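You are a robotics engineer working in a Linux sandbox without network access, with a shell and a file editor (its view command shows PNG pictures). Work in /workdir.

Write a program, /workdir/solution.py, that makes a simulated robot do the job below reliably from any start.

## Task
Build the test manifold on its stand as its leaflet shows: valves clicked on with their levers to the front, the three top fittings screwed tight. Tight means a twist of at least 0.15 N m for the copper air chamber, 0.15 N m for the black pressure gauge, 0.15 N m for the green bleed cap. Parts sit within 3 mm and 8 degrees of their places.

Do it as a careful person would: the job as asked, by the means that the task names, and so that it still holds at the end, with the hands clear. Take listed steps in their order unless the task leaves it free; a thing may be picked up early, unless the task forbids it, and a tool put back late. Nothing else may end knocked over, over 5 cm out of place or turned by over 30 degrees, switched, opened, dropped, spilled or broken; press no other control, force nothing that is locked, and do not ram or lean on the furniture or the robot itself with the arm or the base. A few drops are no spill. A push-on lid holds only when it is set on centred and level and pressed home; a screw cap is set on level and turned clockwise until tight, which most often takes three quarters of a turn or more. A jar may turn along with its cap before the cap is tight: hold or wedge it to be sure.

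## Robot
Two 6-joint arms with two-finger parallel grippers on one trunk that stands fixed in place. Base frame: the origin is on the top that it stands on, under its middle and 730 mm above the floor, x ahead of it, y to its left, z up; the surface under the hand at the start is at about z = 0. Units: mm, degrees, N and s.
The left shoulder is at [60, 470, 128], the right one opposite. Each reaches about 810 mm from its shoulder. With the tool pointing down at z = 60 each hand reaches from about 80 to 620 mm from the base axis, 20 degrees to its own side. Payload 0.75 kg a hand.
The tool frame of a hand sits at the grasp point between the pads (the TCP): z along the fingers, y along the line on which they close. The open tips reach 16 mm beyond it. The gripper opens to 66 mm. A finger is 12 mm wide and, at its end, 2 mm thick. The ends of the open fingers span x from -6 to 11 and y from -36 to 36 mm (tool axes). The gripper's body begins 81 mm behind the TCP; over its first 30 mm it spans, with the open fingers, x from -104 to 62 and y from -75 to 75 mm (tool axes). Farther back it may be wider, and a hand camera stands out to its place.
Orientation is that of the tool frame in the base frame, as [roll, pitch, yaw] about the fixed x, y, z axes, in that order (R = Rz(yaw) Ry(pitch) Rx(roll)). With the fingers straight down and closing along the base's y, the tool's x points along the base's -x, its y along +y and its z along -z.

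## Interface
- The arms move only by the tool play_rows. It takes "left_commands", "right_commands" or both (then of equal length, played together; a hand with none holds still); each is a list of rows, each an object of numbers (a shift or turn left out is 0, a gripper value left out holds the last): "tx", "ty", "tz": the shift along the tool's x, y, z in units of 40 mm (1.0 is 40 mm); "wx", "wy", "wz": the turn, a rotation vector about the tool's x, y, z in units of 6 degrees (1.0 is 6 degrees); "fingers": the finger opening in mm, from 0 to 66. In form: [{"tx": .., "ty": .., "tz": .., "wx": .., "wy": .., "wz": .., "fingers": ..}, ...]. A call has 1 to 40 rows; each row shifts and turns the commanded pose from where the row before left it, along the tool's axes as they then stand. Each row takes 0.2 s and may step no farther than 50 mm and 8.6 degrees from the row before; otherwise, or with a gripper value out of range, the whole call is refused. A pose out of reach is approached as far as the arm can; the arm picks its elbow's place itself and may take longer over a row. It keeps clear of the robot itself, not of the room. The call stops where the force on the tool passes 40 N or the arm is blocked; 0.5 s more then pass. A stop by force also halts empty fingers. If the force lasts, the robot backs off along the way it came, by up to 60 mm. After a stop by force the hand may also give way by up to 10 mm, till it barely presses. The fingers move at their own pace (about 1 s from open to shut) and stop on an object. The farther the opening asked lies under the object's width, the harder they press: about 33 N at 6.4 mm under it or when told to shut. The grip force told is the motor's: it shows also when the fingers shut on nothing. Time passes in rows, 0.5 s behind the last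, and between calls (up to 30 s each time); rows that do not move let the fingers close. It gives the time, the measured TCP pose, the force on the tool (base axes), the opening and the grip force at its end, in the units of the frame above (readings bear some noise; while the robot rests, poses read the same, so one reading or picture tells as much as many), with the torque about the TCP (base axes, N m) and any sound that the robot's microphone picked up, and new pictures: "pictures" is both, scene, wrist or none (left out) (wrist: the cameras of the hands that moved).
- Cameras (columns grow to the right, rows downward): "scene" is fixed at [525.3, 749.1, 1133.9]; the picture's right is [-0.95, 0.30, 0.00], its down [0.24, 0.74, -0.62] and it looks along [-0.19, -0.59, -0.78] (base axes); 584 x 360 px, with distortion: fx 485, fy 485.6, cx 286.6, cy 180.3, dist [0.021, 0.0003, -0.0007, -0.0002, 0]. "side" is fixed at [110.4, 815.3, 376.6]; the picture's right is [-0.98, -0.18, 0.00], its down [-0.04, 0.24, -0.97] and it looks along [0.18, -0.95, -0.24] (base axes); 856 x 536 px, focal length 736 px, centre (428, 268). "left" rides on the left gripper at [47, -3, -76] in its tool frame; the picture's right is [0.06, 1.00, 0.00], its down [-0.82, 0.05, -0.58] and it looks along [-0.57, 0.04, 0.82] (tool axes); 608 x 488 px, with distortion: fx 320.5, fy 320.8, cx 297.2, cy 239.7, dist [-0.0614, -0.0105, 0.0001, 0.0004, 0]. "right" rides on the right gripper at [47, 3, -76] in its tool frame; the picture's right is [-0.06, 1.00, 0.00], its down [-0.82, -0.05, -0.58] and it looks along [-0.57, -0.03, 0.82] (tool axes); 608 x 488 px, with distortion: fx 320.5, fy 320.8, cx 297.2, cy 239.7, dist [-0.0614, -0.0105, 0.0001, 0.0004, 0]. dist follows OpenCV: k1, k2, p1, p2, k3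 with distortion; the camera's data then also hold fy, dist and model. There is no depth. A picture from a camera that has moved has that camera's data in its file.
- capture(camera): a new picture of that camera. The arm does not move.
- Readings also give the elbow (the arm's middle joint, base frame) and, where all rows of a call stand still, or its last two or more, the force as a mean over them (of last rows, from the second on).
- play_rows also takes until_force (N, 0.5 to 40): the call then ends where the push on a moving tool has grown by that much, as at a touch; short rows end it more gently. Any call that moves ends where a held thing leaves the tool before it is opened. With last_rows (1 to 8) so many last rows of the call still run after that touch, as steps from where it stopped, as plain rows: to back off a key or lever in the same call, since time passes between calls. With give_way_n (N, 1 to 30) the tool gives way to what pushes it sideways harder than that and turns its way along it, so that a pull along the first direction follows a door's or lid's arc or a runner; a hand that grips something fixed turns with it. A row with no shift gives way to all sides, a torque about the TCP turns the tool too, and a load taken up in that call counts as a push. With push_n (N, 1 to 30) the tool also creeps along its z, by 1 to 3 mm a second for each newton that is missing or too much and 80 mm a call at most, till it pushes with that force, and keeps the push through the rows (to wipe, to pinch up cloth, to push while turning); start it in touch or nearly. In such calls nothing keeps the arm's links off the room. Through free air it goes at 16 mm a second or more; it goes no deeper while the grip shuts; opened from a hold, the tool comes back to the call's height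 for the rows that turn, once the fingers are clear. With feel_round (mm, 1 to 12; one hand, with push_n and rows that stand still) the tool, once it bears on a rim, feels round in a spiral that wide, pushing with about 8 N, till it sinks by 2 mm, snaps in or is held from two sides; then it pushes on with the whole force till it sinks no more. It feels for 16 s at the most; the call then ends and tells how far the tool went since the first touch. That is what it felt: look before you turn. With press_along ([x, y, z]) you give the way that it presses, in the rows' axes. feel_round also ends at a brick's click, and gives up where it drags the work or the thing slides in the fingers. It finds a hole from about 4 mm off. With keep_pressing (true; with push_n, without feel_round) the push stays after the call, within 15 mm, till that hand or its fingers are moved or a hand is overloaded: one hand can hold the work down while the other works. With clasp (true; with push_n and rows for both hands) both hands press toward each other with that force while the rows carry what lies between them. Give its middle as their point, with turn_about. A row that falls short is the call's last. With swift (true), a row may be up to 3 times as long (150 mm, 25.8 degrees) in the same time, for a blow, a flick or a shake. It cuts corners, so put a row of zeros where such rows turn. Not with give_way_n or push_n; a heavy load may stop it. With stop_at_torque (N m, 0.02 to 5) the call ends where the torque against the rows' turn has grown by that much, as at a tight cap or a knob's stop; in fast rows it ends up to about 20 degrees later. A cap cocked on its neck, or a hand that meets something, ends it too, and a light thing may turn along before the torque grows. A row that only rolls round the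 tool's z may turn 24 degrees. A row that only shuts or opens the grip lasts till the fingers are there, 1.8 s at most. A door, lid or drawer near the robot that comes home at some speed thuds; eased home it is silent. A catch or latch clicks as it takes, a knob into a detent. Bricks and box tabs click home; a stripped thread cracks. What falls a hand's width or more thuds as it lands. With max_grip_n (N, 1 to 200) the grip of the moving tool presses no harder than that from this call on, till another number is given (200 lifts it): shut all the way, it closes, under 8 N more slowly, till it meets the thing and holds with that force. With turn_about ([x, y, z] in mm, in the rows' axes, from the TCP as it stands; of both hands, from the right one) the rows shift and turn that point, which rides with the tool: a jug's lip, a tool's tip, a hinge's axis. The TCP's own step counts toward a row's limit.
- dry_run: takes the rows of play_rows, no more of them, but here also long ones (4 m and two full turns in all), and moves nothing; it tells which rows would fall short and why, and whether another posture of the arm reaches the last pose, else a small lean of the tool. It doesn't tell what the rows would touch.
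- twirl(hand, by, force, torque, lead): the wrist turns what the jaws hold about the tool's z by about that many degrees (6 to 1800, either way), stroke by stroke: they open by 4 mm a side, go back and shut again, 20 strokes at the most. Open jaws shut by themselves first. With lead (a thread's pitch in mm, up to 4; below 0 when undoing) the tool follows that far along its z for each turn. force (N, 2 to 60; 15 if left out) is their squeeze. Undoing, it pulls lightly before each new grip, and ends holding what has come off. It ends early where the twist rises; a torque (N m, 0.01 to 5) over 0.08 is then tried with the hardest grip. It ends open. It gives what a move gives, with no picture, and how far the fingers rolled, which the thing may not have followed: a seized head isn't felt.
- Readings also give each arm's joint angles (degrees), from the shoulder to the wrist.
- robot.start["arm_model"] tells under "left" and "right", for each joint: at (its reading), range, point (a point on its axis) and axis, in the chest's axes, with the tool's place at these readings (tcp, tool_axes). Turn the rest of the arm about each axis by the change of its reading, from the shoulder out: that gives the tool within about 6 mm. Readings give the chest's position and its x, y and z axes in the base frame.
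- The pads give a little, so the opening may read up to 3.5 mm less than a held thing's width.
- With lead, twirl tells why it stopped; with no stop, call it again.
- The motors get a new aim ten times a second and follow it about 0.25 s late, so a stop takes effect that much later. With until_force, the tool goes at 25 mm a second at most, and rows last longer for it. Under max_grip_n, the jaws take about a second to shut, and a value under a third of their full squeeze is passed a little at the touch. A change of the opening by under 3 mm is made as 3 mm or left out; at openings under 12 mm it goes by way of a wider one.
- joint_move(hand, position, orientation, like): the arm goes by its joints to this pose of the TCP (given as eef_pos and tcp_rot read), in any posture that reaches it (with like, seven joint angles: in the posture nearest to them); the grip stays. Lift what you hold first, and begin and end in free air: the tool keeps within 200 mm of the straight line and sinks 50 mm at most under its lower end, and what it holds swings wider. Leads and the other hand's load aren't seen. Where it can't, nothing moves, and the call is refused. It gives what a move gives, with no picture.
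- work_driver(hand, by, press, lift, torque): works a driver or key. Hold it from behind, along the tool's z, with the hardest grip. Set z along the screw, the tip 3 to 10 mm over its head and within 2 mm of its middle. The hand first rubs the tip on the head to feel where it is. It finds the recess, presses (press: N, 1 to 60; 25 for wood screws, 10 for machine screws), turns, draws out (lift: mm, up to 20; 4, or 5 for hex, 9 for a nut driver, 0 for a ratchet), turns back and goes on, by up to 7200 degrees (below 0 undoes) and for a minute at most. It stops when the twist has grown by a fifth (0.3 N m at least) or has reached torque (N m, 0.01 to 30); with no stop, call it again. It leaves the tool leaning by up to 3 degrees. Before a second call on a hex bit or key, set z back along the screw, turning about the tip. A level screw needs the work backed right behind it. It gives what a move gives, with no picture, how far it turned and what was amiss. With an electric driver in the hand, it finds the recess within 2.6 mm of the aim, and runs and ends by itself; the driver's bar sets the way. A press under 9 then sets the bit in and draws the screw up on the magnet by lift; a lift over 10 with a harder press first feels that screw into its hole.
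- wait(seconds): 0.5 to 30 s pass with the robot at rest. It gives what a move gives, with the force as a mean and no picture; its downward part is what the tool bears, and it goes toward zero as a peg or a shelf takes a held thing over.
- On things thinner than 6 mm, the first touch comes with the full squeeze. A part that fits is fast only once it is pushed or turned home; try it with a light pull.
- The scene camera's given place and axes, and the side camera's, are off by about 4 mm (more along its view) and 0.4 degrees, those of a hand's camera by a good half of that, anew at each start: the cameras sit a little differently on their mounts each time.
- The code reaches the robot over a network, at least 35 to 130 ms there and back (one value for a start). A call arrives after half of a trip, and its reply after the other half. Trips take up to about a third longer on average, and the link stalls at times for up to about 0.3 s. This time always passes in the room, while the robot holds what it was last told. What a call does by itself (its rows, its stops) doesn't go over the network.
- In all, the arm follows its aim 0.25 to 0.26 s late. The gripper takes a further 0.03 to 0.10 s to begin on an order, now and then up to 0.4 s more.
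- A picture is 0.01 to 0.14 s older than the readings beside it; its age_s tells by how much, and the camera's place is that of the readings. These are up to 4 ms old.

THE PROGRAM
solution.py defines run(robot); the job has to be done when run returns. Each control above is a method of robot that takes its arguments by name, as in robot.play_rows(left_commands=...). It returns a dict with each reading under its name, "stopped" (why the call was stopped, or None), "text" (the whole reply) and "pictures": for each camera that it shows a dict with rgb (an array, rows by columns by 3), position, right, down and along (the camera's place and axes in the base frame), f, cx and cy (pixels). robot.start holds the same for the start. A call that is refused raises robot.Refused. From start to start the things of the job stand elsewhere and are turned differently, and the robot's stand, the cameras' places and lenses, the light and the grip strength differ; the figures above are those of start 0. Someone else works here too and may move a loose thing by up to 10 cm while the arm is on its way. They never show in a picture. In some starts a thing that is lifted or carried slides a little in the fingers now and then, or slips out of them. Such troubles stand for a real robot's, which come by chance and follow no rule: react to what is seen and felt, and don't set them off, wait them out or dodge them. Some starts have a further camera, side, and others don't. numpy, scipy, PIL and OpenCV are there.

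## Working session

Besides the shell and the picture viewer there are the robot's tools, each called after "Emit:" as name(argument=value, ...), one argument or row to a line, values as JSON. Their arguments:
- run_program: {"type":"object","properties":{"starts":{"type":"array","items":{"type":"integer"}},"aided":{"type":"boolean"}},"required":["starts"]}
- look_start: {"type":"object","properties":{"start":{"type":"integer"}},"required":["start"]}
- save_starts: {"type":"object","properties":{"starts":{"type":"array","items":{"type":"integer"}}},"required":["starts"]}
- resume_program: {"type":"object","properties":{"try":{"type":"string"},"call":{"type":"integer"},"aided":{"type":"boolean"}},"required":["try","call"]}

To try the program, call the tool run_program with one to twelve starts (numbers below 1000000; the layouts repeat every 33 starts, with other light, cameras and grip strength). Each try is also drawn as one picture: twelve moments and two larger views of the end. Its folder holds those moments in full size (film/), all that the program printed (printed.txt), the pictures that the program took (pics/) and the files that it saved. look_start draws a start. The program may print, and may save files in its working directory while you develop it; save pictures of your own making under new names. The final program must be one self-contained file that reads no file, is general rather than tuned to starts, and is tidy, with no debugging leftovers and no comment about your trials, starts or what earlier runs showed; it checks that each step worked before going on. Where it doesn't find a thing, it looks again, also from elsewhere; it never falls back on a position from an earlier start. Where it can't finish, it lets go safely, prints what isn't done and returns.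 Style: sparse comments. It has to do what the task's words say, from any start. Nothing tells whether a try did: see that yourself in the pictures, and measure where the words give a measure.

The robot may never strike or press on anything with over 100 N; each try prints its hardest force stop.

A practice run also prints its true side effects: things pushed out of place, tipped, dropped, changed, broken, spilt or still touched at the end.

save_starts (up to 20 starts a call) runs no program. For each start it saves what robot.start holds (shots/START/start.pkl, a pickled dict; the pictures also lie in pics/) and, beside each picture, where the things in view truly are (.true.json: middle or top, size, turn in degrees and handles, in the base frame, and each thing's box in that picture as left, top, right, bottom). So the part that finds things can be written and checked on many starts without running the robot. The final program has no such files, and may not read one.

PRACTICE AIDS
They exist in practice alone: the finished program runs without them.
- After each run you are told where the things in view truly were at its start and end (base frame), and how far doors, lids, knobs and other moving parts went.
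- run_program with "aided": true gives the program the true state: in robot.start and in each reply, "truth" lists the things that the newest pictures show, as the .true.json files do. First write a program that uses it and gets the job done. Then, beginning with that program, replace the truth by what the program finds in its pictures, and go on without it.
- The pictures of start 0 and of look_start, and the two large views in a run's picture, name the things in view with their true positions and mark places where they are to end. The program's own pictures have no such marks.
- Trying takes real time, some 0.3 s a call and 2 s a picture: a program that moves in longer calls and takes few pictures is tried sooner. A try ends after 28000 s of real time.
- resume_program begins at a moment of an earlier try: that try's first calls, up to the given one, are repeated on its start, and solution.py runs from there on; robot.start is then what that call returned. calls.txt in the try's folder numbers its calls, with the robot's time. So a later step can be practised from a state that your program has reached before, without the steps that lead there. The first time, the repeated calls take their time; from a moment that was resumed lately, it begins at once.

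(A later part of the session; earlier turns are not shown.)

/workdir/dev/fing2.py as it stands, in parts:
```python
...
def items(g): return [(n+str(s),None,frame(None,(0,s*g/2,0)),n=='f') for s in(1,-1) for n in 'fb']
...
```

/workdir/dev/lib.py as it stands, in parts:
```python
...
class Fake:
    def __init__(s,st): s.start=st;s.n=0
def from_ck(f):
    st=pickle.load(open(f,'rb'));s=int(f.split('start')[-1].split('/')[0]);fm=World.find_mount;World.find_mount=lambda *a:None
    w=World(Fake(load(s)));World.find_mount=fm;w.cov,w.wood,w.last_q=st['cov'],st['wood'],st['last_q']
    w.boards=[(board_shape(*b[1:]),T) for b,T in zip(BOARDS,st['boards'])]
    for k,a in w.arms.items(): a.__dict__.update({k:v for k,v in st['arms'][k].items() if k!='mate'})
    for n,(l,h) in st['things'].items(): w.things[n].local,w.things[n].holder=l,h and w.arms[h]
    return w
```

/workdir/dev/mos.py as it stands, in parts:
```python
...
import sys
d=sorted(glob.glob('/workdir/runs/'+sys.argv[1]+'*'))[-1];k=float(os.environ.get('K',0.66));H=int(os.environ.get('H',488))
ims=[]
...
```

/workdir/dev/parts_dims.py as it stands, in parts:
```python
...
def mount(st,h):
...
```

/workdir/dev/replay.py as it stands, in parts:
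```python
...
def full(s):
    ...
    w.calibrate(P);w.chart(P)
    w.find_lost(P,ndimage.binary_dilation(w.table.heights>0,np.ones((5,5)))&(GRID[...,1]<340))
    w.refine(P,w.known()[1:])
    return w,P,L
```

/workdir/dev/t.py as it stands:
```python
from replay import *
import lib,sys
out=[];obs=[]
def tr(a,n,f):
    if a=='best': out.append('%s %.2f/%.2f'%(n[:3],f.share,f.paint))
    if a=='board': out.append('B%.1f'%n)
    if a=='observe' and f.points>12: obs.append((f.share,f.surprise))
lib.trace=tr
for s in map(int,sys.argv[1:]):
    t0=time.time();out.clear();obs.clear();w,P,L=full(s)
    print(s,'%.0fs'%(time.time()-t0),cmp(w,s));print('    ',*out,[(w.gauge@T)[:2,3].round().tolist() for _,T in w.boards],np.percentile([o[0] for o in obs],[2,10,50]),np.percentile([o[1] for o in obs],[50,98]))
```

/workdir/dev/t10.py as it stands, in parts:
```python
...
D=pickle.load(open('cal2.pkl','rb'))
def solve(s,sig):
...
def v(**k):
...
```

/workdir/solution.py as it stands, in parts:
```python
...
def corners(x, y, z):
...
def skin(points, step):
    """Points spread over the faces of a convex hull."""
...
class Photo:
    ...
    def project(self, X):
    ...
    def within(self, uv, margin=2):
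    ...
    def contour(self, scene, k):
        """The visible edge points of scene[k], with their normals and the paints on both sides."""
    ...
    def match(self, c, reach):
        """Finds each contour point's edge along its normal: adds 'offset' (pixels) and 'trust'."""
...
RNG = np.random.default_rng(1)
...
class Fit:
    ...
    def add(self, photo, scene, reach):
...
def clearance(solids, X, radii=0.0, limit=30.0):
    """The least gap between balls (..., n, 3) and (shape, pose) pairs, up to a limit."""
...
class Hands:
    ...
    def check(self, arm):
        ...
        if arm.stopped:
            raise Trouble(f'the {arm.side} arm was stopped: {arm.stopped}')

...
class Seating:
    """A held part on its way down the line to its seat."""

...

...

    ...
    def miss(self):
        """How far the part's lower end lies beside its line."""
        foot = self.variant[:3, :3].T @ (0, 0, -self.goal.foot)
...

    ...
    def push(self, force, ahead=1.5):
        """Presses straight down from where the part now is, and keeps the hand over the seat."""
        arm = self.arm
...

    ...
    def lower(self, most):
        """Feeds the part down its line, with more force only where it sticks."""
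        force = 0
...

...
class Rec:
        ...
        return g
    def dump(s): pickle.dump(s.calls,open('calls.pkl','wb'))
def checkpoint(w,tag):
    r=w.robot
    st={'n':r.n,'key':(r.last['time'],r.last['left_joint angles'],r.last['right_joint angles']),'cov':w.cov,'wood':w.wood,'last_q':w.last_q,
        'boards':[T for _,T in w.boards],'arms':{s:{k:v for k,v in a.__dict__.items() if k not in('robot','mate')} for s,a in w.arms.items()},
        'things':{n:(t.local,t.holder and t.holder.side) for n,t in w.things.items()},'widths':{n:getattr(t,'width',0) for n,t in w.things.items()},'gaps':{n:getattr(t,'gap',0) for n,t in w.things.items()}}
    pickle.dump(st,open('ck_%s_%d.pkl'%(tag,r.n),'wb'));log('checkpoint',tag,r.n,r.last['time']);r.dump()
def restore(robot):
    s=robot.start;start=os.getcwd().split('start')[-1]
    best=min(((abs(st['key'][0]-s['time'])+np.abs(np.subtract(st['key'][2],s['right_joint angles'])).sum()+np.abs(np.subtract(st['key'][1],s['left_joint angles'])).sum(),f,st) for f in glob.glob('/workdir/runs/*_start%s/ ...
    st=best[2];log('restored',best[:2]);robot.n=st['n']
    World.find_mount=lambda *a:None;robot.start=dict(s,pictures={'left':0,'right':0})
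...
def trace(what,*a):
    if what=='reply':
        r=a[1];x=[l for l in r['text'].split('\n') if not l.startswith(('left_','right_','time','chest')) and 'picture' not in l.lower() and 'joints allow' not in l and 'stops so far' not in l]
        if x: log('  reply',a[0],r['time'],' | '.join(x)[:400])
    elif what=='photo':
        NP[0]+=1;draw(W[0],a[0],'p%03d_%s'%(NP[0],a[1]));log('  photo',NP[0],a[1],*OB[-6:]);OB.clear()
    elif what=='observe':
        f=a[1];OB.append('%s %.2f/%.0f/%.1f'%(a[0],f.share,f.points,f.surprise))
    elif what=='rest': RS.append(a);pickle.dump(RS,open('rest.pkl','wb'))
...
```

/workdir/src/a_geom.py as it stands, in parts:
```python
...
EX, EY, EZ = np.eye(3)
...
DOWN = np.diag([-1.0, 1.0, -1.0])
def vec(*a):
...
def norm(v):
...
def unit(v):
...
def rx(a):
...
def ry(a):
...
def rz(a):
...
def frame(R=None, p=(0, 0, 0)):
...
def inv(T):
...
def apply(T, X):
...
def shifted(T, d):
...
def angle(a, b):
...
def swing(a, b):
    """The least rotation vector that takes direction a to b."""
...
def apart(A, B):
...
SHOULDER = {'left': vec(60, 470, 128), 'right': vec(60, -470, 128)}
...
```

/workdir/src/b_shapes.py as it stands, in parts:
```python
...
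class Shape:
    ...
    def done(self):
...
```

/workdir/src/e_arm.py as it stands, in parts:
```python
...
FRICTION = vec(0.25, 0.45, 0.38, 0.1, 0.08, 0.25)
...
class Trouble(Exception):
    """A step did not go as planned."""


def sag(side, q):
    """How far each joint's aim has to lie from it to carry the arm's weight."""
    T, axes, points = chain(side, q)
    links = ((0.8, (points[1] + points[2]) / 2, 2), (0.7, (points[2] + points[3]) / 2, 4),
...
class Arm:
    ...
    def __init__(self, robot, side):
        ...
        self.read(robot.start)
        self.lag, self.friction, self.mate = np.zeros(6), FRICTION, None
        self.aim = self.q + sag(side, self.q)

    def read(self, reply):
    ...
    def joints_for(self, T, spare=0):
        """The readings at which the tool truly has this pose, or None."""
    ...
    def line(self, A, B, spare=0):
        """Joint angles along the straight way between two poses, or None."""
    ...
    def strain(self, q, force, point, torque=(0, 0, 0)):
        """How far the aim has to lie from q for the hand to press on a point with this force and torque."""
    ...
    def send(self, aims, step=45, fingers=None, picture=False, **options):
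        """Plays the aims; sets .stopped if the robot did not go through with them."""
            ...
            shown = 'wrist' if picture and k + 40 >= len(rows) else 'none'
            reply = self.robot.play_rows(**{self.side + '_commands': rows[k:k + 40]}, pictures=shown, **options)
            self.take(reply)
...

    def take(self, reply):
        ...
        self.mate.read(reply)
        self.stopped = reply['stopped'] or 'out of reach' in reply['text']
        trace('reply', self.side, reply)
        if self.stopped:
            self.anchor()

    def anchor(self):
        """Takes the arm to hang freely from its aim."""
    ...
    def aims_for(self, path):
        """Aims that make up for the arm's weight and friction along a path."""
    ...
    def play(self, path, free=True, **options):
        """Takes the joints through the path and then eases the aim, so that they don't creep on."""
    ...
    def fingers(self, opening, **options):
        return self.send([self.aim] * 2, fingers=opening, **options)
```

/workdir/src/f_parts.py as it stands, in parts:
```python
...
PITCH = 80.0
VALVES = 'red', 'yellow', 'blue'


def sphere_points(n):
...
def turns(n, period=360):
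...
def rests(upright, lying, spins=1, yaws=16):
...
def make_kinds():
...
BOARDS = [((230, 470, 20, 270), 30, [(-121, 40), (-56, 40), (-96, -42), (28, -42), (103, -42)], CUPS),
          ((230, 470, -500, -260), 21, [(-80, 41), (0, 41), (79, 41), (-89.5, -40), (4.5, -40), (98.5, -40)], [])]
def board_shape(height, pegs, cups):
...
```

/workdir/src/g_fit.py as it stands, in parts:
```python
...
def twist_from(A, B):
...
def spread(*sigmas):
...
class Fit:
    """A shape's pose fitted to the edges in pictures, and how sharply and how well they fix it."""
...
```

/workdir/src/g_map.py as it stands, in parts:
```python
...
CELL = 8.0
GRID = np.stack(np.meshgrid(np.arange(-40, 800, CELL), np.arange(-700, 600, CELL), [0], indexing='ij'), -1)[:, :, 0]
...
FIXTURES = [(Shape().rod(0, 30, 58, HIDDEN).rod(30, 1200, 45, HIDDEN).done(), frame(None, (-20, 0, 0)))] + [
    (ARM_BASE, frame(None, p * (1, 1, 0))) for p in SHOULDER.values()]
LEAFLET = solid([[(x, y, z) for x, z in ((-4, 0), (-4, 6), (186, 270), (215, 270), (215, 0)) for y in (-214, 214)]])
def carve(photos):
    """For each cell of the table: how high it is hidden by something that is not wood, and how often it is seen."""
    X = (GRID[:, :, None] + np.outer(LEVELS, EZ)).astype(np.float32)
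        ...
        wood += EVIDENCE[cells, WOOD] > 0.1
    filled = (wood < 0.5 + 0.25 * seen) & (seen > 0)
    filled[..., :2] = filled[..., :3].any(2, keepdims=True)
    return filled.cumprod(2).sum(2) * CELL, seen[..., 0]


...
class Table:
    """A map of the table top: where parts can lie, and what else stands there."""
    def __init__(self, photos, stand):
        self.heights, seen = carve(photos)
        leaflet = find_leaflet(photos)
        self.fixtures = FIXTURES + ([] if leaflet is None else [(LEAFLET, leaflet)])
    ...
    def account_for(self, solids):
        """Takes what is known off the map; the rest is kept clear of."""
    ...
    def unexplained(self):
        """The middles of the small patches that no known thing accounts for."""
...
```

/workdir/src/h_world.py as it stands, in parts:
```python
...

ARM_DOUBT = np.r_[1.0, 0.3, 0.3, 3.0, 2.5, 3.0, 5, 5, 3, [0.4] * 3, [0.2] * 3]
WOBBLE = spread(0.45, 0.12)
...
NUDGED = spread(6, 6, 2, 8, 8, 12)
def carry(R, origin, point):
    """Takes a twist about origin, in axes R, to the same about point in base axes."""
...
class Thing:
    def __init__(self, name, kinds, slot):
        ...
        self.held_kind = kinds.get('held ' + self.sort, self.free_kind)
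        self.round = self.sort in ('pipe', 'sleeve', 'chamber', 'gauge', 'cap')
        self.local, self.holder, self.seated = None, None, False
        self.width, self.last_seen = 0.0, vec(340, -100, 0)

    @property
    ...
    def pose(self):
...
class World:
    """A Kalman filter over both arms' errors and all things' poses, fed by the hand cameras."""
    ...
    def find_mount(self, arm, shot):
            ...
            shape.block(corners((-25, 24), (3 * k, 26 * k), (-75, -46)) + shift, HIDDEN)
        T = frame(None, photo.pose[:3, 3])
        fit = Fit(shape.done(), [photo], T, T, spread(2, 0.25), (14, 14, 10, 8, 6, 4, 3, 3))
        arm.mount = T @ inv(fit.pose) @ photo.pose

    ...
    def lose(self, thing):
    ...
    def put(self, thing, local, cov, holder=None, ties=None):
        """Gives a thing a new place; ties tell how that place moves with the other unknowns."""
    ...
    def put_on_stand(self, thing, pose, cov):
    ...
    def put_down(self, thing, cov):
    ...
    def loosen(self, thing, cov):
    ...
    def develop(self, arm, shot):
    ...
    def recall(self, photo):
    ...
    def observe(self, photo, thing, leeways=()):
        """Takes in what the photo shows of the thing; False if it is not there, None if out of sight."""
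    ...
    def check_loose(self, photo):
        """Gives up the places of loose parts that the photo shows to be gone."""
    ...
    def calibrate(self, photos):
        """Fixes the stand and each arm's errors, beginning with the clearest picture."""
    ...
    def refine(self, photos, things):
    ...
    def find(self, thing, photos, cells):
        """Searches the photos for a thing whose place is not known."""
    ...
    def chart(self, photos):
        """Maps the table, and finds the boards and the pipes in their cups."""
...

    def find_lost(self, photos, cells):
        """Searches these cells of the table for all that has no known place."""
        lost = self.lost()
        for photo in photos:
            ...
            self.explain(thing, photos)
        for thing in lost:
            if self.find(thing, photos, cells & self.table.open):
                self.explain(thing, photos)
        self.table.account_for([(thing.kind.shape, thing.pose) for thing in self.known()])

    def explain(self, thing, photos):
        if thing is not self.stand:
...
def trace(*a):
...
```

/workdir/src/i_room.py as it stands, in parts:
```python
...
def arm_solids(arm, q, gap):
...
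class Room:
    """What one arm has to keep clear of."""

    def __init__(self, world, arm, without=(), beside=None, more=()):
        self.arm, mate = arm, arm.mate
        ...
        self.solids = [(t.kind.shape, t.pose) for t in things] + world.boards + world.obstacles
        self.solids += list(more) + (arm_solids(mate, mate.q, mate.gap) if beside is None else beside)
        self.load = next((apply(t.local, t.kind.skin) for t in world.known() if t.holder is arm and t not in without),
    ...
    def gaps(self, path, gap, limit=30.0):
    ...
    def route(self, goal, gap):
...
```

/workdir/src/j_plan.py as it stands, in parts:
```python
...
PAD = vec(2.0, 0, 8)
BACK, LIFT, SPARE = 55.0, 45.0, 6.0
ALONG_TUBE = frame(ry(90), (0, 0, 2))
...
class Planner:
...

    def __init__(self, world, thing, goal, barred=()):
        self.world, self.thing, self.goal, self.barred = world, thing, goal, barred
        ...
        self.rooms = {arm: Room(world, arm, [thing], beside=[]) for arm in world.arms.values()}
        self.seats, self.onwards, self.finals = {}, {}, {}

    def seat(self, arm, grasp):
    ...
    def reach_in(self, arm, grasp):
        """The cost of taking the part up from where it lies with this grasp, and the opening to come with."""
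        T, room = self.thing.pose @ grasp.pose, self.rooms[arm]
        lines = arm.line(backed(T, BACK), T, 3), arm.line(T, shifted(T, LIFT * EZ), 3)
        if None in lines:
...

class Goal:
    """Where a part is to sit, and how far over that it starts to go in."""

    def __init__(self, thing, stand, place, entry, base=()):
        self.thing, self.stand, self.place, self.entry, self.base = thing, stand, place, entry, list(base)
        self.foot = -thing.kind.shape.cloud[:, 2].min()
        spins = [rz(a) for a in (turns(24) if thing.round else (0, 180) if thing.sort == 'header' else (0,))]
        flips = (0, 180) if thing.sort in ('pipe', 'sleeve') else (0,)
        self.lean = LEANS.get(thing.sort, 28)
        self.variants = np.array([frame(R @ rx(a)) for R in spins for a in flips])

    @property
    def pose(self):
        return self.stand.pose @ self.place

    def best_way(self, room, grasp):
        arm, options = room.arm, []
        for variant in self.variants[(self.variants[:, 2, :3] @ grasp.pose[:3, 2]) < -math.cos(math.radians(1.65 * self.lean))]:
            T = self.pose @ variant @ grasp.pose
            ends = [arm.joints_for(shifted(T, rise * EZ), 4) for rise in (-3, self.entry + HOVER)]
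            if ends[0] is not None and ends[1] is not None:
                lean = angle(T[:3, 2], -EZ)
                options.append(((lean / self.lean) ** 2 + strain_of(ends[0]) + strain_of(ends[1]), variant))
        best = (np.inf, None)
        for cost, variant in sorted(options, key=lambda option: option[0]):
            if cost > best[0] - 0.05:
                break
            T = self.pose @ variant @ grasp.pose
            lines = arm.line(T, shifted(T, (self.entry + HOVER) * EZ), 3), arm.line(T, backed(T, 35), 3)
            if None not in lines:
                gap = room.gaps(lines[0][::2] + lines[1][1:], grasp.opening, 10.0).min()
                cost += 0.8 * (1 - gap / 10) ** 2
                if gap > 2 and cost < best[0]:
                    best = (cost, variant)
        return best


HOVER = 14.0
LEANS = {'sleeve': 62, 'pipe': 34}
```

```bash
cd /workdir/dev; export OMP_NUM_THREADS=1 OPENBLAS_NUM_THREADS=1; sed -i '$d' t10.py; sed -i '$d' t10.py; cat >> t10.py <<'E'
for s in D:
    c,x=solve(s,v(mp=3,mr=1.5,tilt=.5));m0,S0,o,told=D[s]
    print(s,'%.2f'%c,*[(twist_from(told[k],m0[k]),x[o+9:o+17]) for k,o in (('left',0),('right',29))])
for s in (12,0,4):
    p=load(s)['pictures']
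    for k in ('left','right'): print(s,k,[p[k].get(n) for n in ('f','fy','cx','cy','dist','model')],p[k]['rgb'].shape)
E
python t10.py | sed 's/array//g'
```

```text
0 0.40 (([-1.16,  0.47,  0.81, -0.12,  0.1 , -0.02]), ([ 0.28,  0.92, -0.6 ,  0.1 , -0.11,  0.93, -0.27,  0.32])) (([-2.68, -0.2 ,  1.9 , -0.04,  0.13,  0.36]), ([-1.38, -1.2 ,  3.06,  0.09, -0.2 ,  0.11,  0.1 ,  0.19]))
4 0.67 (([-2.86, -2.39,  2.29, -0.01,  0.03, -0.04]), ([-1.22,  0.48, -1.46,  0.17, -0.37,  0.46,  0.11,  0.24])) (([-2.55,  1.34,  1.05, -0.  ,  0.16,  0.06]), ([ 0.61,  1.6 , -0.08,  0.2 , -0.17,  0.47, -0.18,  0.17]))
7 0.44 (([ 1.45,  0.03, -2.17, -0.15, -0.06, -0.07]), ([ 0.92,  0.18, -0.87, -0.01, -0.25,  0.15, -0.25,  0.07])) (([-2.85,  1.61,  1.33, -0.07, -0.1 , -0.03]), ([ 0.24, -0.56, -0.05, -0.12, -0.25, -0.16,  0.17,  0.22]))
12 0.94 (([ 3.13,  2.28, -2.13, -0.21,  0.08,  0.05]), ([-0.14,  0.75,  1.16,  0.28, -0.08, -0.53,  0.06, -0.42])) (([-0.36, -0.59,  0.01, -0.04,  0.01,  0.03]), ([ 5.24, -2.19,  0.62,  0.1 ,  0.16,  0.65,  0.39,  0.19]))
13 0.41 (([-0.01,  0.46, -2.23, -0.04,  0.09, -0.1 ]), ([ 1.3 , -0.37,  0.3 ,  0.  , -0.23,  0.36,  0.16,  0.04])) (([-1.28,  2.13,  4.74,  0.04, -0.03, -0.02]), ([ 0.01, -0.06, -0.27, -0.2 , -0.09,  0.39, -0.05,  0.11]))
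14 0.46 (([-1.17, -0.85, -0.86, -0.02,  0.02,  0.04]), ([-0.23,  0.82, -1.24,  0.13, -0.16,  0.43, -0.04,  0.11])) (([ 0.44, -1.66,  1.49, -0.  ,  0.04,  0.24]), ([ 0.25,  0.49,  0.45, -0.04, -0.19, -0.04,  0.46,  0.4 ]))
19 0.34 (([ 1.95,  1.76, -4.35, -0.22,  0.03, -0.04]), ([ 1.24, -0.27,  0.56,  0.04, -0.27, -0.56, -0.45,  0.27])) (([-0.8 ,  0.72,  1.1 ,  0.08, -0.04, -0.06]), ([ 0.78,  0.57, -0.22, -0.01, -0.29, -0.12,  0.31,  0.45]))
22 0.47 (([ 0.63,  1.49, -0.34, -0.16,  0.1 ,  0.13]), ([ 0.08,  0.27, -0.9 ,  0.18, -0.11, -0.4 , -0.45,  0.19])) (([ 4.35,  0.53, -0.97,  0.16,  0.18,  0.1 ]), ([ 0.21,  0.95,  0.67,  0.15, -0.1 ,  0.32, -0.02, -0.1 ]))
24 0.23 (([-1.1 , -0.61, -3.63, -0.11,  0.05, -0.05]), ([ 1.73,  0.42,  1.59,  0.14, -0.27,  0.14, -0.12,  0.05])) (([-1.82,  1.35, -1.35,  0.18,  0.03, -0.04]), ([ 0.38,  0.13, -0.1 , -0.01, -0.05,  0.01, -0.03,  0.01]))
26 0.47 (([ 0.32,  1.51, -0.32, -0.16, -0.15, -0.07]), ([ 0.35, -0.75, -1.35, -0.07, -0.25, -0.21, -0.36,  0.34])) (([-1.11,  0.27,  4.28, -0.09,  0.08,  0.25]), ([ 0.4 , -0.12,  0.36,  0.01, -0.19, -0.88,  0.12,  0.06]))
27 0.26 (([ 1.5 ,  0.27,  0.03, -0.24,  0.09, -0.01]), ([ 0.06,  0.55,  0.14,  0.1 , -0.09, -0.56, -0.11,  0.21])) (([-2.05, -1.26,  3.16,  0.05, -0.05,  0.05]), ([ 0.15,  0.27,  1.  ,  0.03, -0.18, -0.28,  0.03, -0.08]))
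31 0.25 (([-2.5 , -0.59,  0.04, -0.1 ,  0.07, -0.01]), ([ 0.85,  0.56, -0.41,  0.14, -0.22,  0.1 , -0.25,  0.22])) (([-2.19,  0.79,  1.46,  0.03, -0.04, -0.01]), ([ 0.16,  0.36, -0.4 ,  0.01, -0.13,  0.16,  0.03,  0.04]))
12 left [320.5, 320.8, 297.2, 239.7, ([-0.06, -0.01,  0.  ,  0.  ,  0.  ]), 'radial'] (488, 608, 3)
12 right [320.5, 320.8, 297.2, 239.7, ([-0.06, -0.01,  0.  ,  0.  ,  0.  ]), 'radial'] (488, 608, 3)
0 left [320.5, 320.8, 297.2, 239.7, ([-0.06, -0.01,  0.  ,  0.  ,  0.  ]), 'radial'] (488, 608, 3)
0 right [320.5, 320.8, 297.2, 239.7, ([-0.06, -0.01,  0.  ,  0.  ,  0.  ]), 'radial'] (488, 608, 3)
4 left [320.5, 320.8, 297.2, 239.7, ([-0.06, -0.01,  0.  ,  0.  ,  0.  ]), 'radial'] (488, 608, 3)
4 right [320.5, 320.8, 297.2, 239.7, ([-0.06, -0.01,  0.  ,  0.  ,  0.  ]), 'radial'] (488, 608, 3)
```

```bash
cd /workdir; python - <<'E'
p='src/h_world.py';s=open(p).read()
s=s.replace("""        T = frame(None, photo.pose[:3, 3])
        fit = Fit(shape.done(), [photo], T, T, spread(2, 0.25), (14, 14, 10, 8, 6, 4, 3, 3))
""","""        T, shape = frame(None, photo.pose[:3, 3]), shape.done()
        fit = max((Fit(shape, [photo], shifted(T, d), T, spread(2.3, 0.25), (14, 14, 10, 8, 6, 4, 3, 3))
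                   for d in [np.zeros(3), *4.5 * sphere_points(12)]), key=Fit.worth)
        trace('mount', arm.side, fit)
""")
s=s.replace("[0.4] * 3, [0.2] * 3]","[0.5] * 3, [0.25] * 3]")
open(p,'w').write(s)
E
cd dev; export OMP_NUM_THREADS=1 OPENBLAS_NUM_THREADS=1; cat > t11.py <<'E'
from lib import *
import lib
o=[]
lib.trace=lambda a,n,f:o.append('%.2f/%.0f %s'%(f.share,f.points,f.pose[:3,3]-(47,3 if n=='right' else -3,-76)))
K=make_kinds();lib.make_kinds=lambda:K
for s in range(0,40,2):
    o.clear();World(Fake(load(s)));print(s,*o)
E
python t11.py & python t.py 12 0 | cut -c1-250; wait
```

```text
0 0.94/83 [ 0.78 -0.79  0.58] 0.99/84 [ 3.06  1.67 -7.17]
2 1.00/83 [1.06 0.01 0.4 ] 0.98/82 [-1.03  0.83 -1.38]
4 0.93/83 [ 3.49  3.13 -1.1 ] 0.88/83 [ 3.44 -2.49 -1.64]
6 0.88/81 [-1.03 -1.02  2.44] 0.94/83 [-3.5  -0.05 -3.72]
8 0.91/82 [ 0.97 -0.77  1.18] 0.98/83 [ 4.93 -1.11 -1.44]
10 0.96/83 [-1.58  0.01  1.88] 1.00/83 [-3.99  1.86 -3.2 ]
12 0.99/81 [-3.51 -2.74  3.29] 1.00/82 [-6.61  3.46 -0.27]
14 0.96/82 [1.43 1.5  1.68] 0.92/83 [ 0.36  1.19 -1.81]
16 0.98/83 [0.43 1.38 0.19] 1.00/83 [ 1.64  0.89 -1.84]
18 0.96/82 [-4.09  2.96  3.99] 0.98/83 [ 1.31  0.19 -3.  ]
20 0.96/83 [ 1.38 -1.5   1.62] 0.94/82 [-4.53 -1.64  0.11]
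22 1.00/83 [-0.3  -2.01  1.62] 1.00/81 [-5.19 -1.16  0.21]
24 0.96/81 [1.44 1.16 4.76] 1.00/80 [ 2.57 -2.07  0.68]
26 0.96/82 [-0.88 -1.87  1.09] 0.98/83 [ 0.65 -0.09 -4.72]
28 0.92/81 [0.64 5.58 2.51] 0.99/83 [ 3.12 -0.18 -1.74]
30 0.93/83 [0.07 0.22 0.28] 0.98/82 [-1.96 -3.03  0.63]
32 0.99/81 [-1.11  1.62  4.69] 0.97/81 [0.7  1.03 3.1 ]
34 0.94/83 [ 1.12  3.51 -1.01] 0.99/82 [ 1.93 -0.36 -1.88]
36 0.98/81 [-0.97 -0.01  5.03] 0.98/83 [-0.27  1.35 -3.31]
38 0.94/81 [ 0.62 -0.58  3.35] 0.94/82 [-4.01 -1.23 -2.26]
12 60s pip:0.6/0 pip:0.9/0 pip:0.1/0 hea:0.8/0 red:0.8/0 yel:1.0/0 blu:0.8/0 cha:0.9/0 gau:1.0/0 cap:0.8/1 sle:0.1/0 sle:0.5/0
     B4.8 B2.7 hea 0.83/0.92 red 0.87/0.57 yel 0.76/0.82 blu 0.86/0.66 cha 0.87/0.92 gau 0.64/0.74 cap 0.97/0.87 sle 0.96/0.77 sle 0.98/0.76 [[328.0, 191.0], [320.0, -325.0]] [0.61 0.73 0.9 ] [0.61 2.01]
0 61s pip:0.9/0 pip:0.4/0 pip:0.1/0 hea:0.9/0 red:0.6/0 yel:1.3/0 blu:1.0/0 cha:0.9/1 gau:1.1/1 cap:1.6/1 sle:0.5/0 sle:0.3/0
     B4.8 B3.9 hea 0.80/0.89 red 0.81/0.76 yel 0.81/0.81 blu 0.90/0.57 cha 0.86/0.87 gau 0.75/0.81 cap 0.96/0.83 sle 0.99/0.82 sle 0.97/0.77 [[391.0, 182.0], [332.0, -322.0]] [0.55 0.66 0.85] [0.63 1.75]
```

```bash
cd /workdir; python - <<'E'
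def sub(p,*pairs):
    s=open(p).read()
    for a,b in pairs:
        assert a in s,(p,a)
        s=s.replace(a,b)
    open(p,'w').write(s)
sub('src/h_world.py',("[0.5] * 3, [0.25] * 3]","[0.7] * 3, [0.25] * 3]"),
("""        self.round = self.sort in ('pipe', 'sleeve', 'chamber', 'gauge', 'cap')
        self.local, self.holder, self.seated = None, None, False
        self.width, self.last_seen = 0.0, vec(340, -100, 0)
""","""        self.round = self.sort in ('pipe', 'sleeve') + FITTINGS
        spins = turns(24) if self.round else (0, 180) if self.sort == 'header' else (0,)
        flips = (0, 180) if self.sort in ('pipe', 'sleeve') else (0,)
        self.symmetries = np.array([frame(rz(a) @ rx(b)) for a in spins for b in flips])
        self.local, self.holder, self.seated = None, None, False
        self.width, self.gap, self.last_seen = 0.0, 0.0, None
"""),
("""    def find_lost(self, photos, cells):
        \"\"\"Searches these cells of the table for all that has no known place.\"\"\"
""","""    def find_lost(self, photos):
        \"\"\"Searches the photos for all that has no known place.\"\"\"
"""),
("""        for thing in lost:
            if self.find(thing, photos, cells & self.table.open):
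""","""        cells = ndimage.binary_dilation(carve(photos)[0][..., :4].any(2), np.ones((3, 3))) & self.table.open
        for thing in lost:
            if self.find(thing, photos, cells):
"""),
("""        self.table.account_for([(thing.kind.shape, thing.pose) for thing in self.known()])
""","""        self.table.account_for([(thing.kind.shape, thing.pose) for thing in self.known()])
        self.refine(photos, [thing for thing in lost if thing.local is not None])
"""))
sub('src/f_parts.py',("VALVES = 'red', 'yellow', 'blue'\n","VALVES = 'red', 'yellow', 'blue'\nFITTINGS = 'cap', 'gauge', 'chamber'\n"))
sub('src/g_map.py',('''"""For each cell of the table: how high it is hidden by something that is not wood, and how often it is seen."""''','''"""Which levels over each cell hide the wood from all sides, and how often the cell is seen."""'''),
("""    filled = (wood < 0.5 + 0.25 * seen) & (seen > 0)
    filled[..., :2] = filled[..., :3].any(2, keepdims=True)
    return filled.cumprod(2).sum(2) * CELL, seen[..., 0]
""","""    return (wood < 0.5 + 0.25 * seen) & (seen > 0), seen[..., 0]
"""),
("""        self.heights, seen = carve(photos)
""","""        filled, seen = carve(photos)
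        filled[..., :2] = filled[..., :3].any(2, keepdims=True)
        self.heights = filled.cumprod(2).sum(2) * CELL
"""))
sub('dev/replay.py',("""w.find_lost(P,ndimage.binary_dilation(w.table.heights>0,np.ones((5,5)))&(GRID[...,1]<340))
    w.refine(P,w.known()[1:])""","w.find_lost(P)"))
sub('src/e_arm.py',("self.lag, self.friction, self.mate = np.zeros(6), FRICTION, None","self.lag, self.friction, self.mate = np.zeros(6), FRICTION, None\n        self.stopped, self.sounds = None, ''"),
("        trace('reply', self.side, reply)\n","        self.sounds += ''.join(line for line in reply['text'].splitlines() if 'heard' in line)\n        trace('reply', self.side, reply)\n"),
("""        return self.send([self.aim] * 2, fingers=opening, **options)""","""        return self.send([self.aim] * 2, fingers=opening, **options)

    def wait_for_fingers(self):
        for _ in range(6):
            before = self.gap
            self.send([self.aim] * 4)
            if abs(self.gap - before) < 0.7:
                break

    def ease(self):
        \"\"\"Takes all push off the tool.\"\"\"
        self.send([self.q + sag(self.side, self.q)] * 3, step=8)
        self.anchor()"""))
s=open('src/j_plan.py').read()
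s=s[:s.index("class Goal:")]+'''class Goal:
    """Where a part is to sit, and how far over that it starts to go in."""

    def __init__(self, thing, anchor, place, variants, entry=0.0, lean=60.0):
        self.thing, self.anchor, self.place, self.variants = thing, anchor, place, variants
        self.entry, self.lean = entry, lean
        self.threaded, self.clicks = (entry > 0 and thing.sort in sorts for sorts in (FITTINGS, VALVES))

    @property
    def pose(self):
        return self.anchor.pose @ self.place

    def nearest(self):
        """The variant to which the part's present pose is nearest."""
        R = self.pose[:3, :3].T @ self.thing.pose[:3, :3]
        return self.variants[(self.variants[:, :3, :3] * R).sum((1, 2)).argmax()]

    def error(self):
        """How far the part is beside and above its place, and by how much it is turned."""
        twist = twist_from(self.pose @ self.nearest(), self.thing.pose)
        return norm(twist[:2]), twist[2], norm(twist[3:5] if self.thing.round else twist[3:])

    def turned(self, T, by):
        """A tool pose turned clockwise about the seat's line."""
        return turned(T, -by * EZ, self.pose[:3, 3])

    def sweep(self, room, T, opening, step=15):
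        """How far back and how far on the hand is free to turn about the seat's line."""
        arm, ends = room.arm, []
        for sign in (-1, 1):
            path = [arm.joints_for(T)]
            while len(path) * step < 300:
                q = arm.joints_for(shifted(self.turned(T, sign * step * len(path)), 1.5 * EZ), 4)
                if q is None or np.abs(q - path[-1]).max() > 3 * step or room.gaps([q], opening, 10.0)[0] < 3:
                    break
                path.append(q)
            ends.append(sign * step * (len(path) - 1))
        return ends

    def best_way(self, room, grasp):
        """The cost of setting the part in with this grasp, and the variant for that."""
        arm, options = room.arm, []
        for variant in self.variants[(self.variants[:, 2, :3] @ grasp.pose[:3, 2]) < -math.cos(math.radians(1.65 * self.lean))]:
            T = self.pose @ variant @ grasp.pose
            ends = [arm.joints_for(shifted(T, rise * EZ), 4) for rise in (-3, self.entry + HOVER)]
            if ends[0] is not None and ends[1] is not None:
                cost = (angle(T[:3, 2], -EZ) / self.lean) ** 2 + strain_of(ends[0]) + strain_of(ends[1])
                options.append((cost + 0.7 * (self.clicks and grasp.width > 30), variant))
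        best = (np.inf, None)
        for cost, variant in sorted(options, key=lambda option: option[0])[:6 if self.threaded else None]:
            if cost > best[0] - 0.05:
                break
            T = self.pose @ variant @ grasp.pose
            lines = arm.line(T, shifted(T, (self.entry + HOVER) * EZ), 3), arm.line(T, backed(T, 35), 3)
            gap = 0 if None in lines else room.gaps(lines[0][::2] + lines[1][1:], grasp.opening, 10.0).min()
            cost += 0.8 * (1 - gap / 10) ** 2
            if gap > 2 and cost < best[0] and self.threaded:
                low, high = self.sweep(room, shifted(T, THREAD * EZ), grasp.opening, 20)
                cost += np.inf if high - low < 40 else 50 / (high - low) + 0.3 * (high < 40) + 2 * (grasp.width < 24)
            if gap > 2 and cost < best[0]:
                best = (cost, variant)
        return best
'''
s=s.replace("BACK, LIFT, SPARE = 55.0, 45.0, 6.0","BACK, LIFT, SPARE, HOVER = 55.0, 45.0, 6.0, 14.0\nTHREAD, LEAD = 4.0, 1.35")
s=s.replace("def __init__(self, world, thing, goal, barred=()):","def __init__(self, world, thing, goal, barred=(), more=()):")
s=s.replace("""        self.seats, self.onwards, self.finals = {}, {}, {}
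""","""        self.seats, self.onwards, self.finals, self.more = {}, {}, {}, more
""")
s=s.replace("""        T, room = self.thing.pose @ grasp.pose, self.rooms[arm]
""","""        T, room = self.thing.pose @ grasp.pose, Room(self.world, arm, [self.thing], list(self.more))
""")
open('src/j_plan.py','w').write(s)
sub('src/i_room.py',("beside=None, more=()):","beside=None):"),("list(more) + (arm_solids(mate, mate.q, mate.gap) if beside is None else beside)","arm_solids(mate, mate.q, mate.gap) if beside is None else beside"))
E
cat > src/k_hands.py <<'E'

# ---------------------------------------------------------------- handling

PARK = {'left': frame(rz(-30) @ DOWN, (230, 340, 270)), 'right': frame(rz(30) @ DOWN, (230, -400, 270))}
SIGHT = unit(vec(-1, 0, 1))
SEARCH_SPOTS = corners((160, 330, 490), (-460, -280, -100, 80, 240), (0,))
FOAM_GRIP = 4


def play_in_fingers(local, amount):
    """How a held part may have slid, swung and rolled."""
    A = carry(np.eye(3), PAD, local[:3, 3])
    roll = np.r_[0, 0, 0, 3 * local[:3, 2]]
    return (A @ spread(1, 0.1, 1, 0.4, 2.5, 0.4) @ A.T + np.outer(roll, roll)) * amount ** 2


class Hands:
    """Moves, looks, grasps and handovers, each of them checked."""

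    def __init__(self, world):
        self.world, self.barred = world, set()

    def load(self, arm):
        return next((thing for thing in self.world.known() if thing.holder is arm), None)

    def check(self, arm):
        thing, stopped = self.load(arm), arm.stopped
        if thing is not None and (stopped or arm.gap < thing.gap - 4):
            arm.wait_for_fingers()
            thing.gap = arm.gap
            if arm.gap < 9:
                self.world.lose(thing)
                raise Trouble(f'the {thing.name} slipped out')
        if stopped:
            raise Trouble(f'the {arm.side} arm was stopped: {stopped}')

    def go(self, arm, q, fingers=None):
        if q is None:
            raise Trouble('out of reach')
        stops = [q] if np.abs(q - arm.q).max() < 1 else Room(self.world, arm).route(q, max(arm.gap, fingers or 0))
        if stops is None:
            raise Trouble('no free way')
        arm.play([stop for stop in stops for _ in range(3)][:-2], fingers=fingers, step=45 if self.load(arm) is None else 30)
        self.check(arm)

    def park(self, arm):
        if apart(arm.pose, PARK[arm.side])[0] > 25:
            self.go(arm, arm.joints_for(PARK[arm.side]))

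    def slide(self, arm, T, step=15):
        path = arm.line(arm.pose, T)
        if path is None:
            raise Trouble('out of reach')
        arm.play(path[1:], step=step)
        self.check(arm)

    def settle(self, arm, T, tolerance, step=10):
        """Slides to a pose and corrects what is left; raises if something is in the way."""
        self.slide(arm, T, step)
        for _ in range(3):
            if max(apart(arm.pose, T)) < tolerance or apart(arm.pose, T)[0] > 9:
                break
            self.slide(arm, T, 8)
        if apart(arm.pose, T)[0] > 4:
            raise Trouble(f'the {arm.side} hand met something')

    def retreat(self, arm, way, far):
        """Slides along a direction, as far as the arm's reach allows."""
        for share in (1, 0.7, 0.45, 0.25):
            T = shifted(arm.pose, share * far * way)
            if arm.line(arm.pose, T, 1) is not None:
                return self.slide(arm, T, 10)

    def withdraw(self, arm):
        """Brings a hand out of a tight place after a step has failed."""
        arm.ease()
        if self.load(arm) is None and arm.grip > 1.5 and arm.gap > 5:
            arm.fingers(max(arm.gap + 2 * SPARE, 40 if arm.gap > 20 else 0))
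        for _ in range(3):
            if Room(self.world, arm).gaps([arm.q], arm.gap)[0] > 12:
                break
            if self.load(arm) is None:
                return self.retreat(arm, -arm.pose[:3, 2], BACK)
            self.retreat(arm, EZ, 35)

    # looking

    def snap(self, arm):
        reply = arm.send([arm.aim], picture=True)
        return self.world.develop(arm, reply['pictures'][arm.side])

    def view(self, point, sights, far=230, slope=65):
        """A photo of a point by a free hand, from a side that is not yet among the sights."""
        options = []
        for arm in self.world.arms.values():
            for yaw, tip, more in itertools.product(turns(12), (-40, -20, 0, 20, 35), (0, 60, 140)):
                R = rz(yaw) @ ry(tip) @ DOWN
                sight = R @ SIGHT
                T = frame(R, point - (far + more) * sight - R @ arm.mount[:3, 3])
                q = None if self.load(arm) is not None or T[2, 3] < 135 else arm.joints_for(T, 6)
                if q is not None:
                    cost = strain_of(q) + np.abs(q - arm.q).sum() / 500 + more / 130 + abs(45 + tip - slope) / 50
                    cost += RNG.uniform(0, 0.2) + 2 * sum(max(0, 1 - angle(sight, old) / 55) for old in sights)
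                    options.append((cost, arm, q, sight, far + more))
        for _, arm, q, sight, reach in sorted(options, key=lambda option: option[0])[:80]:
            parked = arm_solids(arm.mate, arm.mate.joints_for(PARK[arm.mate.side]), 66)
            room = Room(self.world, arm, [self.load(arm.mate)], parked if self.load(arm.mate) is None else None)
            if room.gaps([q], 66)[0] > 25 and clearance(room.solids, point - np.outer(np.arange(70, reach, 15), sight)) > 12:
                if self.load(arm.mate) is None:
                    self.park(arm.mate)
                self.go(arm, q, 66)
                sights.append(sight)
                return self.snap(arm)
        raise Trouble('no place to look from')

    def sight(self, photo, thing):
        """Measures a loose part, along with the stand if that is in the picture."""
        self.world.observe(photo, self.world.stand)
        seen = self.world.observe(photo, thing, [NUDGED])
        trace('photo', photo, 'sight')
        return seen

    def confirm(self, thing, slope=65):
        """Looks at a part from other sides; gives up its place if it is not there."""
        sights = []
        if not any(self.sight(self.view(thing.pose[:3, 3], sights, 190, slope), thing) for _ in range(2)):
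            self.world.lose(thing)
            raise Trouble(f'the {thing.name} is not where it was')

    def search(self, thing, patience=99):
        """Looks for what is lost, beginning where this part was last seen."""
        world, spots = self.world, list(SEARCH_SPOTS)
        if thing.last_seen is None:
            spots = [spot for spot in world.table.unexplained() if spot[1] < 320] + spots
        else:
            spots = [thing.last_seen] + sorted(spots, key=lambda spot: norm(spot - thing.last_seen))
        for spot in spots[:patience]:
            photos, sights = [], []
            with contextlib.suppress(Trouble):
                for _ in range(3 if spot is spots[0] else 2):
                    photos.append(self.view(spot + 20 * EZ, sights, 280))
                    world.observe(photos[-1], world.stand)
                    world.check_loose(photos[-1])
            if photos:
                world.find_lost(photos)
                for photo in photos:
                    trace('photo', photo, 'search')
            if thing.local is not None:
                return

    def see_load(self, thing, photo, slight=0.6):
        """Measures how a held part sits in the fingers."""
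        self.world.loosen(thing, play_in_fingers(thing.local, slight))
        seen = self.world.observe(photo, thing, [play_in_fingers(thing.local, amount) for amount in (4, 14)])
        trace('photo', photo, 'load')
        return seen

    # grasping

    def take_hold(self, arm, thing, grasp):
        foam = thing.sort == 'sleeve'
        arm.fingers(0, max_grip_n=FOAM_GRIP if foam else 200)
        arm.wait_for_fingers()
        trace('grip', thing.name, grasp.width, arm.gap, arm.grip)
        if not grasp.width - (14 if foam else 7) < arm.gap < grasp.width + 5:
            self.barred.add((arm, grasp.key))
            raise Trouble(f'the {thing.name} was missed')
        local = inv(arm.pose) @ thing.pose
        middle = apply(local, apply(grasp.pose, PAD))
        axis = local[:3, :3] @ grasp.axis
        local = shifted(turned(local, swing(axis, axis * (1, 0, 1)), middle), -middle[1] * EY)
        if thing.round:
            local[:3, 0], local[:3, 1] = np.cross(EY, local[:3, 2]), EY
        self.world.put(thing, local, play_in_fingers(local, 1.6) + spread(0.4, 1), arm)
        thing.width, thing.gap, thing.seated = grasp.width, arm.gap, False

    def take(self, arm, thing, grasp, opening, still_free=lambda: True):
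        """Closes a hand on a part that rests somewhere."""
        world = self.world
        for again in (False, True):
            self.park(arm.mate)
            T = thing.pose @ grasp.pose
            far = next((far for far in (BACK, 45) if arm.joints_for(backed(T, far), 1) is not None), 35)
            self.go(arm, arm.joints_for(backed(T, far)), opening)
            photo, lost = self.snap(arm), len(world.lost())
            world.loosen(thing, spread(0.5, 1))
            if self.sight(photo, thing) or again:
                break
            self.confirm(thing)
        world.check_loose(photo)
        if len(world.lost()) > lost or not still_free():
            raise Trouble('things have moved')
        T = thing.pose @ grasp.pose
        self.settle(arm, backed(T, 30), 2.0, 15)
        self.settle(arm, T, 1.2)
        self.take_hold(arm, thing, grasp)

    def hand_over(self, giver, thing, grasp, meeting):
        taker, hold = giver.mate, thing.local
        self.park(taker)
        self.go(giver, giver.joints_for(meeting @ inv(thing.local)))
        self.see_load(thing, self.snap(giver))
        self.go(taker, taker.joints_for(backed(thing.pose @ grasp.pose, BACK)), grasp.opening)
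        seen = self.see_load(thing, self.snap(taker))
        if apart(hold, thing.local)[0] > 5 or apart(hold, thing.local)[1] > 12:
            raise Trouble(f'the {thing.name} has slid in the fingers')
        self.settle(taker, backed(thing.pose @ grasp.pose, 32), 2.0, 15)
        if not self.see_load(thing, self.snap(taker)) and not seen:
            self.barred.add((taker, grasp.key))
            raise Trouble(f'the {thing.name} is not seen in the hand')
        self.settle(taker, backed(thing.pose @ grasp.pose, 28), 2.0)
        self.settle(taker, thing.pose @ grasp.pose, 1.2, 8)
        opening = thing.width + 2 * SPARE
        self.take_hold(taker, thing, grasp)
        giver.fingers(opening)
        self.retreat(giver, -giver.pose[:3, 2], BACK)
        self.check(taker)
        self.see_load(thing, self.snap(giver))
        self.see_load(thing, self.snap(taker))

    def fetch(self, goal):
        """Gets the goal's part into a hand that can set it in; gives the variant for that."""
        thing = goal.thing
        planner = Planner(self.world, thing, goal, self.barred)
        if thing.holder is None:
            cost, arm, grasp, opening = planner.pick()
            trace('pick', thing.name, cost, arm and arm.side, grasp and grasp.key)
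            if arm is None:
                self.barred.clear()
                raise Cramped(f'there is no way to take the {thing.name}')
            self.take(arm, thing, grasp, opening, lambda: planner.reach_in(arm, grasp)[1] is not None)
            self.retreat(arm, EZ, LIFT)
        self.see_load(thing, self.snap(thing.holder))
        for passes in (2, 2, 1, 0):
            arm, hold = thing.holder, Grasp(inv(thing.local), thing.width)
            cost, grasp, meeting = planner.onward(arm, hold, passes)
            trace('onward', cost, grasp and grasp.key, hold.pose[:3, 3], hold.pose[:3, 2])
            if cost == np.inf:
                break
            if grasp is None:
                return planner.seat(arm, hold)[1]
            self.hand_over(arm, thing, grasp, meeting)
        raise Cramped(f'there is no way to bring the {thing.name}')

    def take_in_place(self, goal):
        """Takes hold of a part that is in its seat but not yet home; gives its variant."""
        thing = goal.thing
        planner = Planner(self.world, thing, goal)
        options = [(cost, arm, grasp) for arm in planner.rooms for cost, grasp in planner.final_grasps(arm)]
        if not options:
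            raise Trouble(f'there is no way to take the {thing.name}')
        _, arm, grasp = min(options, key=lambda option: option[0])
        variant = planner.seat(arm, grasp)[1]
        grasp = next(other for other in planner.grasps if other.key == grasp.key)
        thing.local = thing.local @ inv(goal.nearest()) @ variant
        self.take(arm, thing, grasp, grasp.opening)
        return goal.best_way(planner.rooms[arm], Grasp(inv(thing.local), thing.width))[1] if thing.round else variant
E
python - <<'E'
p='/workdir/src/k_hands.py';s=open(p).read()
s=s.replace("""        variant = planner.seat(arm, grasp)[1]
        grasp = next(other for other in planner.grasps if other.key == grasp.key)
        thing.local = thing.local @ inv(goal.nearest()) @ variant
        self.take(arm, thing, grasp, grasp.opening)
        return goal.best_way(planner.rooms[arm], Grasp(inv(thing.local), thing.width))[1] if thing.round else variant
""","""        thing.local = thing.local @ inv(goal.nearest()) @ goal.best_way(planner.rooms[arm], grasp)[1]
        self.take(arm, thing, grasp, grasp.opening)
        return goal.nearest()
""")
open(p,'w').write(s)
p='/workdir/src/e_arm.py';s=open(p).read()
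s=s.replace('''    """A step did not go as planned."""
''','''    """A step did not go as planned."""


class Cramped(Trouble):
    """No grasp does what is needed."""
''')
open(p,'w').write(s)
p='/workdir/src/a_geom.py';s=open(p).read()
open(p,'w').write("import contextlib\n"+s)
E
cat > src/l_build.py <<'E'

# ---------------------------------------------------------------- seating

PECKS = [(0, 0)] * 2 + [tuple(r * rz(a + 20 * r)[:2, 0]) for r, n in ((1.5, 5), (3.0, 9)) for a in turns(n)]
TIGHT, FREE_TWIST = 0.21, 0.07


class Seating:
    """A held part on its way down the line to its seat."""

    def __init__(self, hands, goal, variant):
        self.hands, self.world, self.goal, self.variant = hands, hands.world, goal, variant
        self.thing, self.arm = goal.thing, goal.thing.holder
        self.shift, self.trim = np.zeros(3), np.zeros(6)

    def part_at(self, rise):
        return shifted(self.goal.pose @ self.variant, self.shift + rise * EZ)

    def tool_at(self, rise):
        return self.part_at(rise) @ inv(self.thing.local)

    def joints_at(self, rise):
        q = self.arm.joints_for(self.tool_at(rise))
        if q is None:
            raise Trouble('out of reach')
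        return q

    @property
    def rise(self):
        return self.thing.pose[2, 3] - self.goal.pose[2, 3]

    def miss(self):
        """How far the part's lower end lies beside its line."""
        down = -self.variant[2, :3]
        foot = down * (self.thing.kind.shape.cloud @ down).max()
        return (apply(self.thing.pose, foot) - apply(self.part_at(0), foot))[:2]

    def look(self, slight=1.0):
        photo = self.hands.snap(self.arm)
        for thing in self.world.known():
            if thing is self.world.stand or (thing.seated and self.goal.entry):
                self.world.observe(photo, thing)
        return self.hands.see_load(self.thing, photo, slight)

    def hover(self):
        self.hands.park(self.arm.mate)
        height = self.goal.entry + HOVER
        self.hands.go(self.arm, self.joints_at(height + 12 * (self.arm.joints_for(self.tool_at(height + 12), 4) is not None)))

    def push(self, force, ahead):
        """Presses straight down from where the part now is, and keeps the hand over the seat."""
        arm = self.arm
        here, q = self.joints_at(self.rise), self.joints_at(self.rise - ahead)
        lag = arm.friction * np.clip((q - here) / ahead / 0.03, -1, 1)
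        aim = q + sag(arm.side, q) + lag + arm.strain(q, -force * EZ, self.part_at(self.rise)[:3, 3]) + self.trim
        arm.send([aim] * 3, step=5)
        self.hands.check(arm)
        self.trim += np.clip(0.5 * (self.joints_at(self.rise) - arm.q), -0.4, 0.4)
        trace('push', force, self.rise, self.miss(), self.thing.pose[:2, 2], arm.force)

    def peck(self):
        """Lowers the part lightly along its line; True if it has gone in."""
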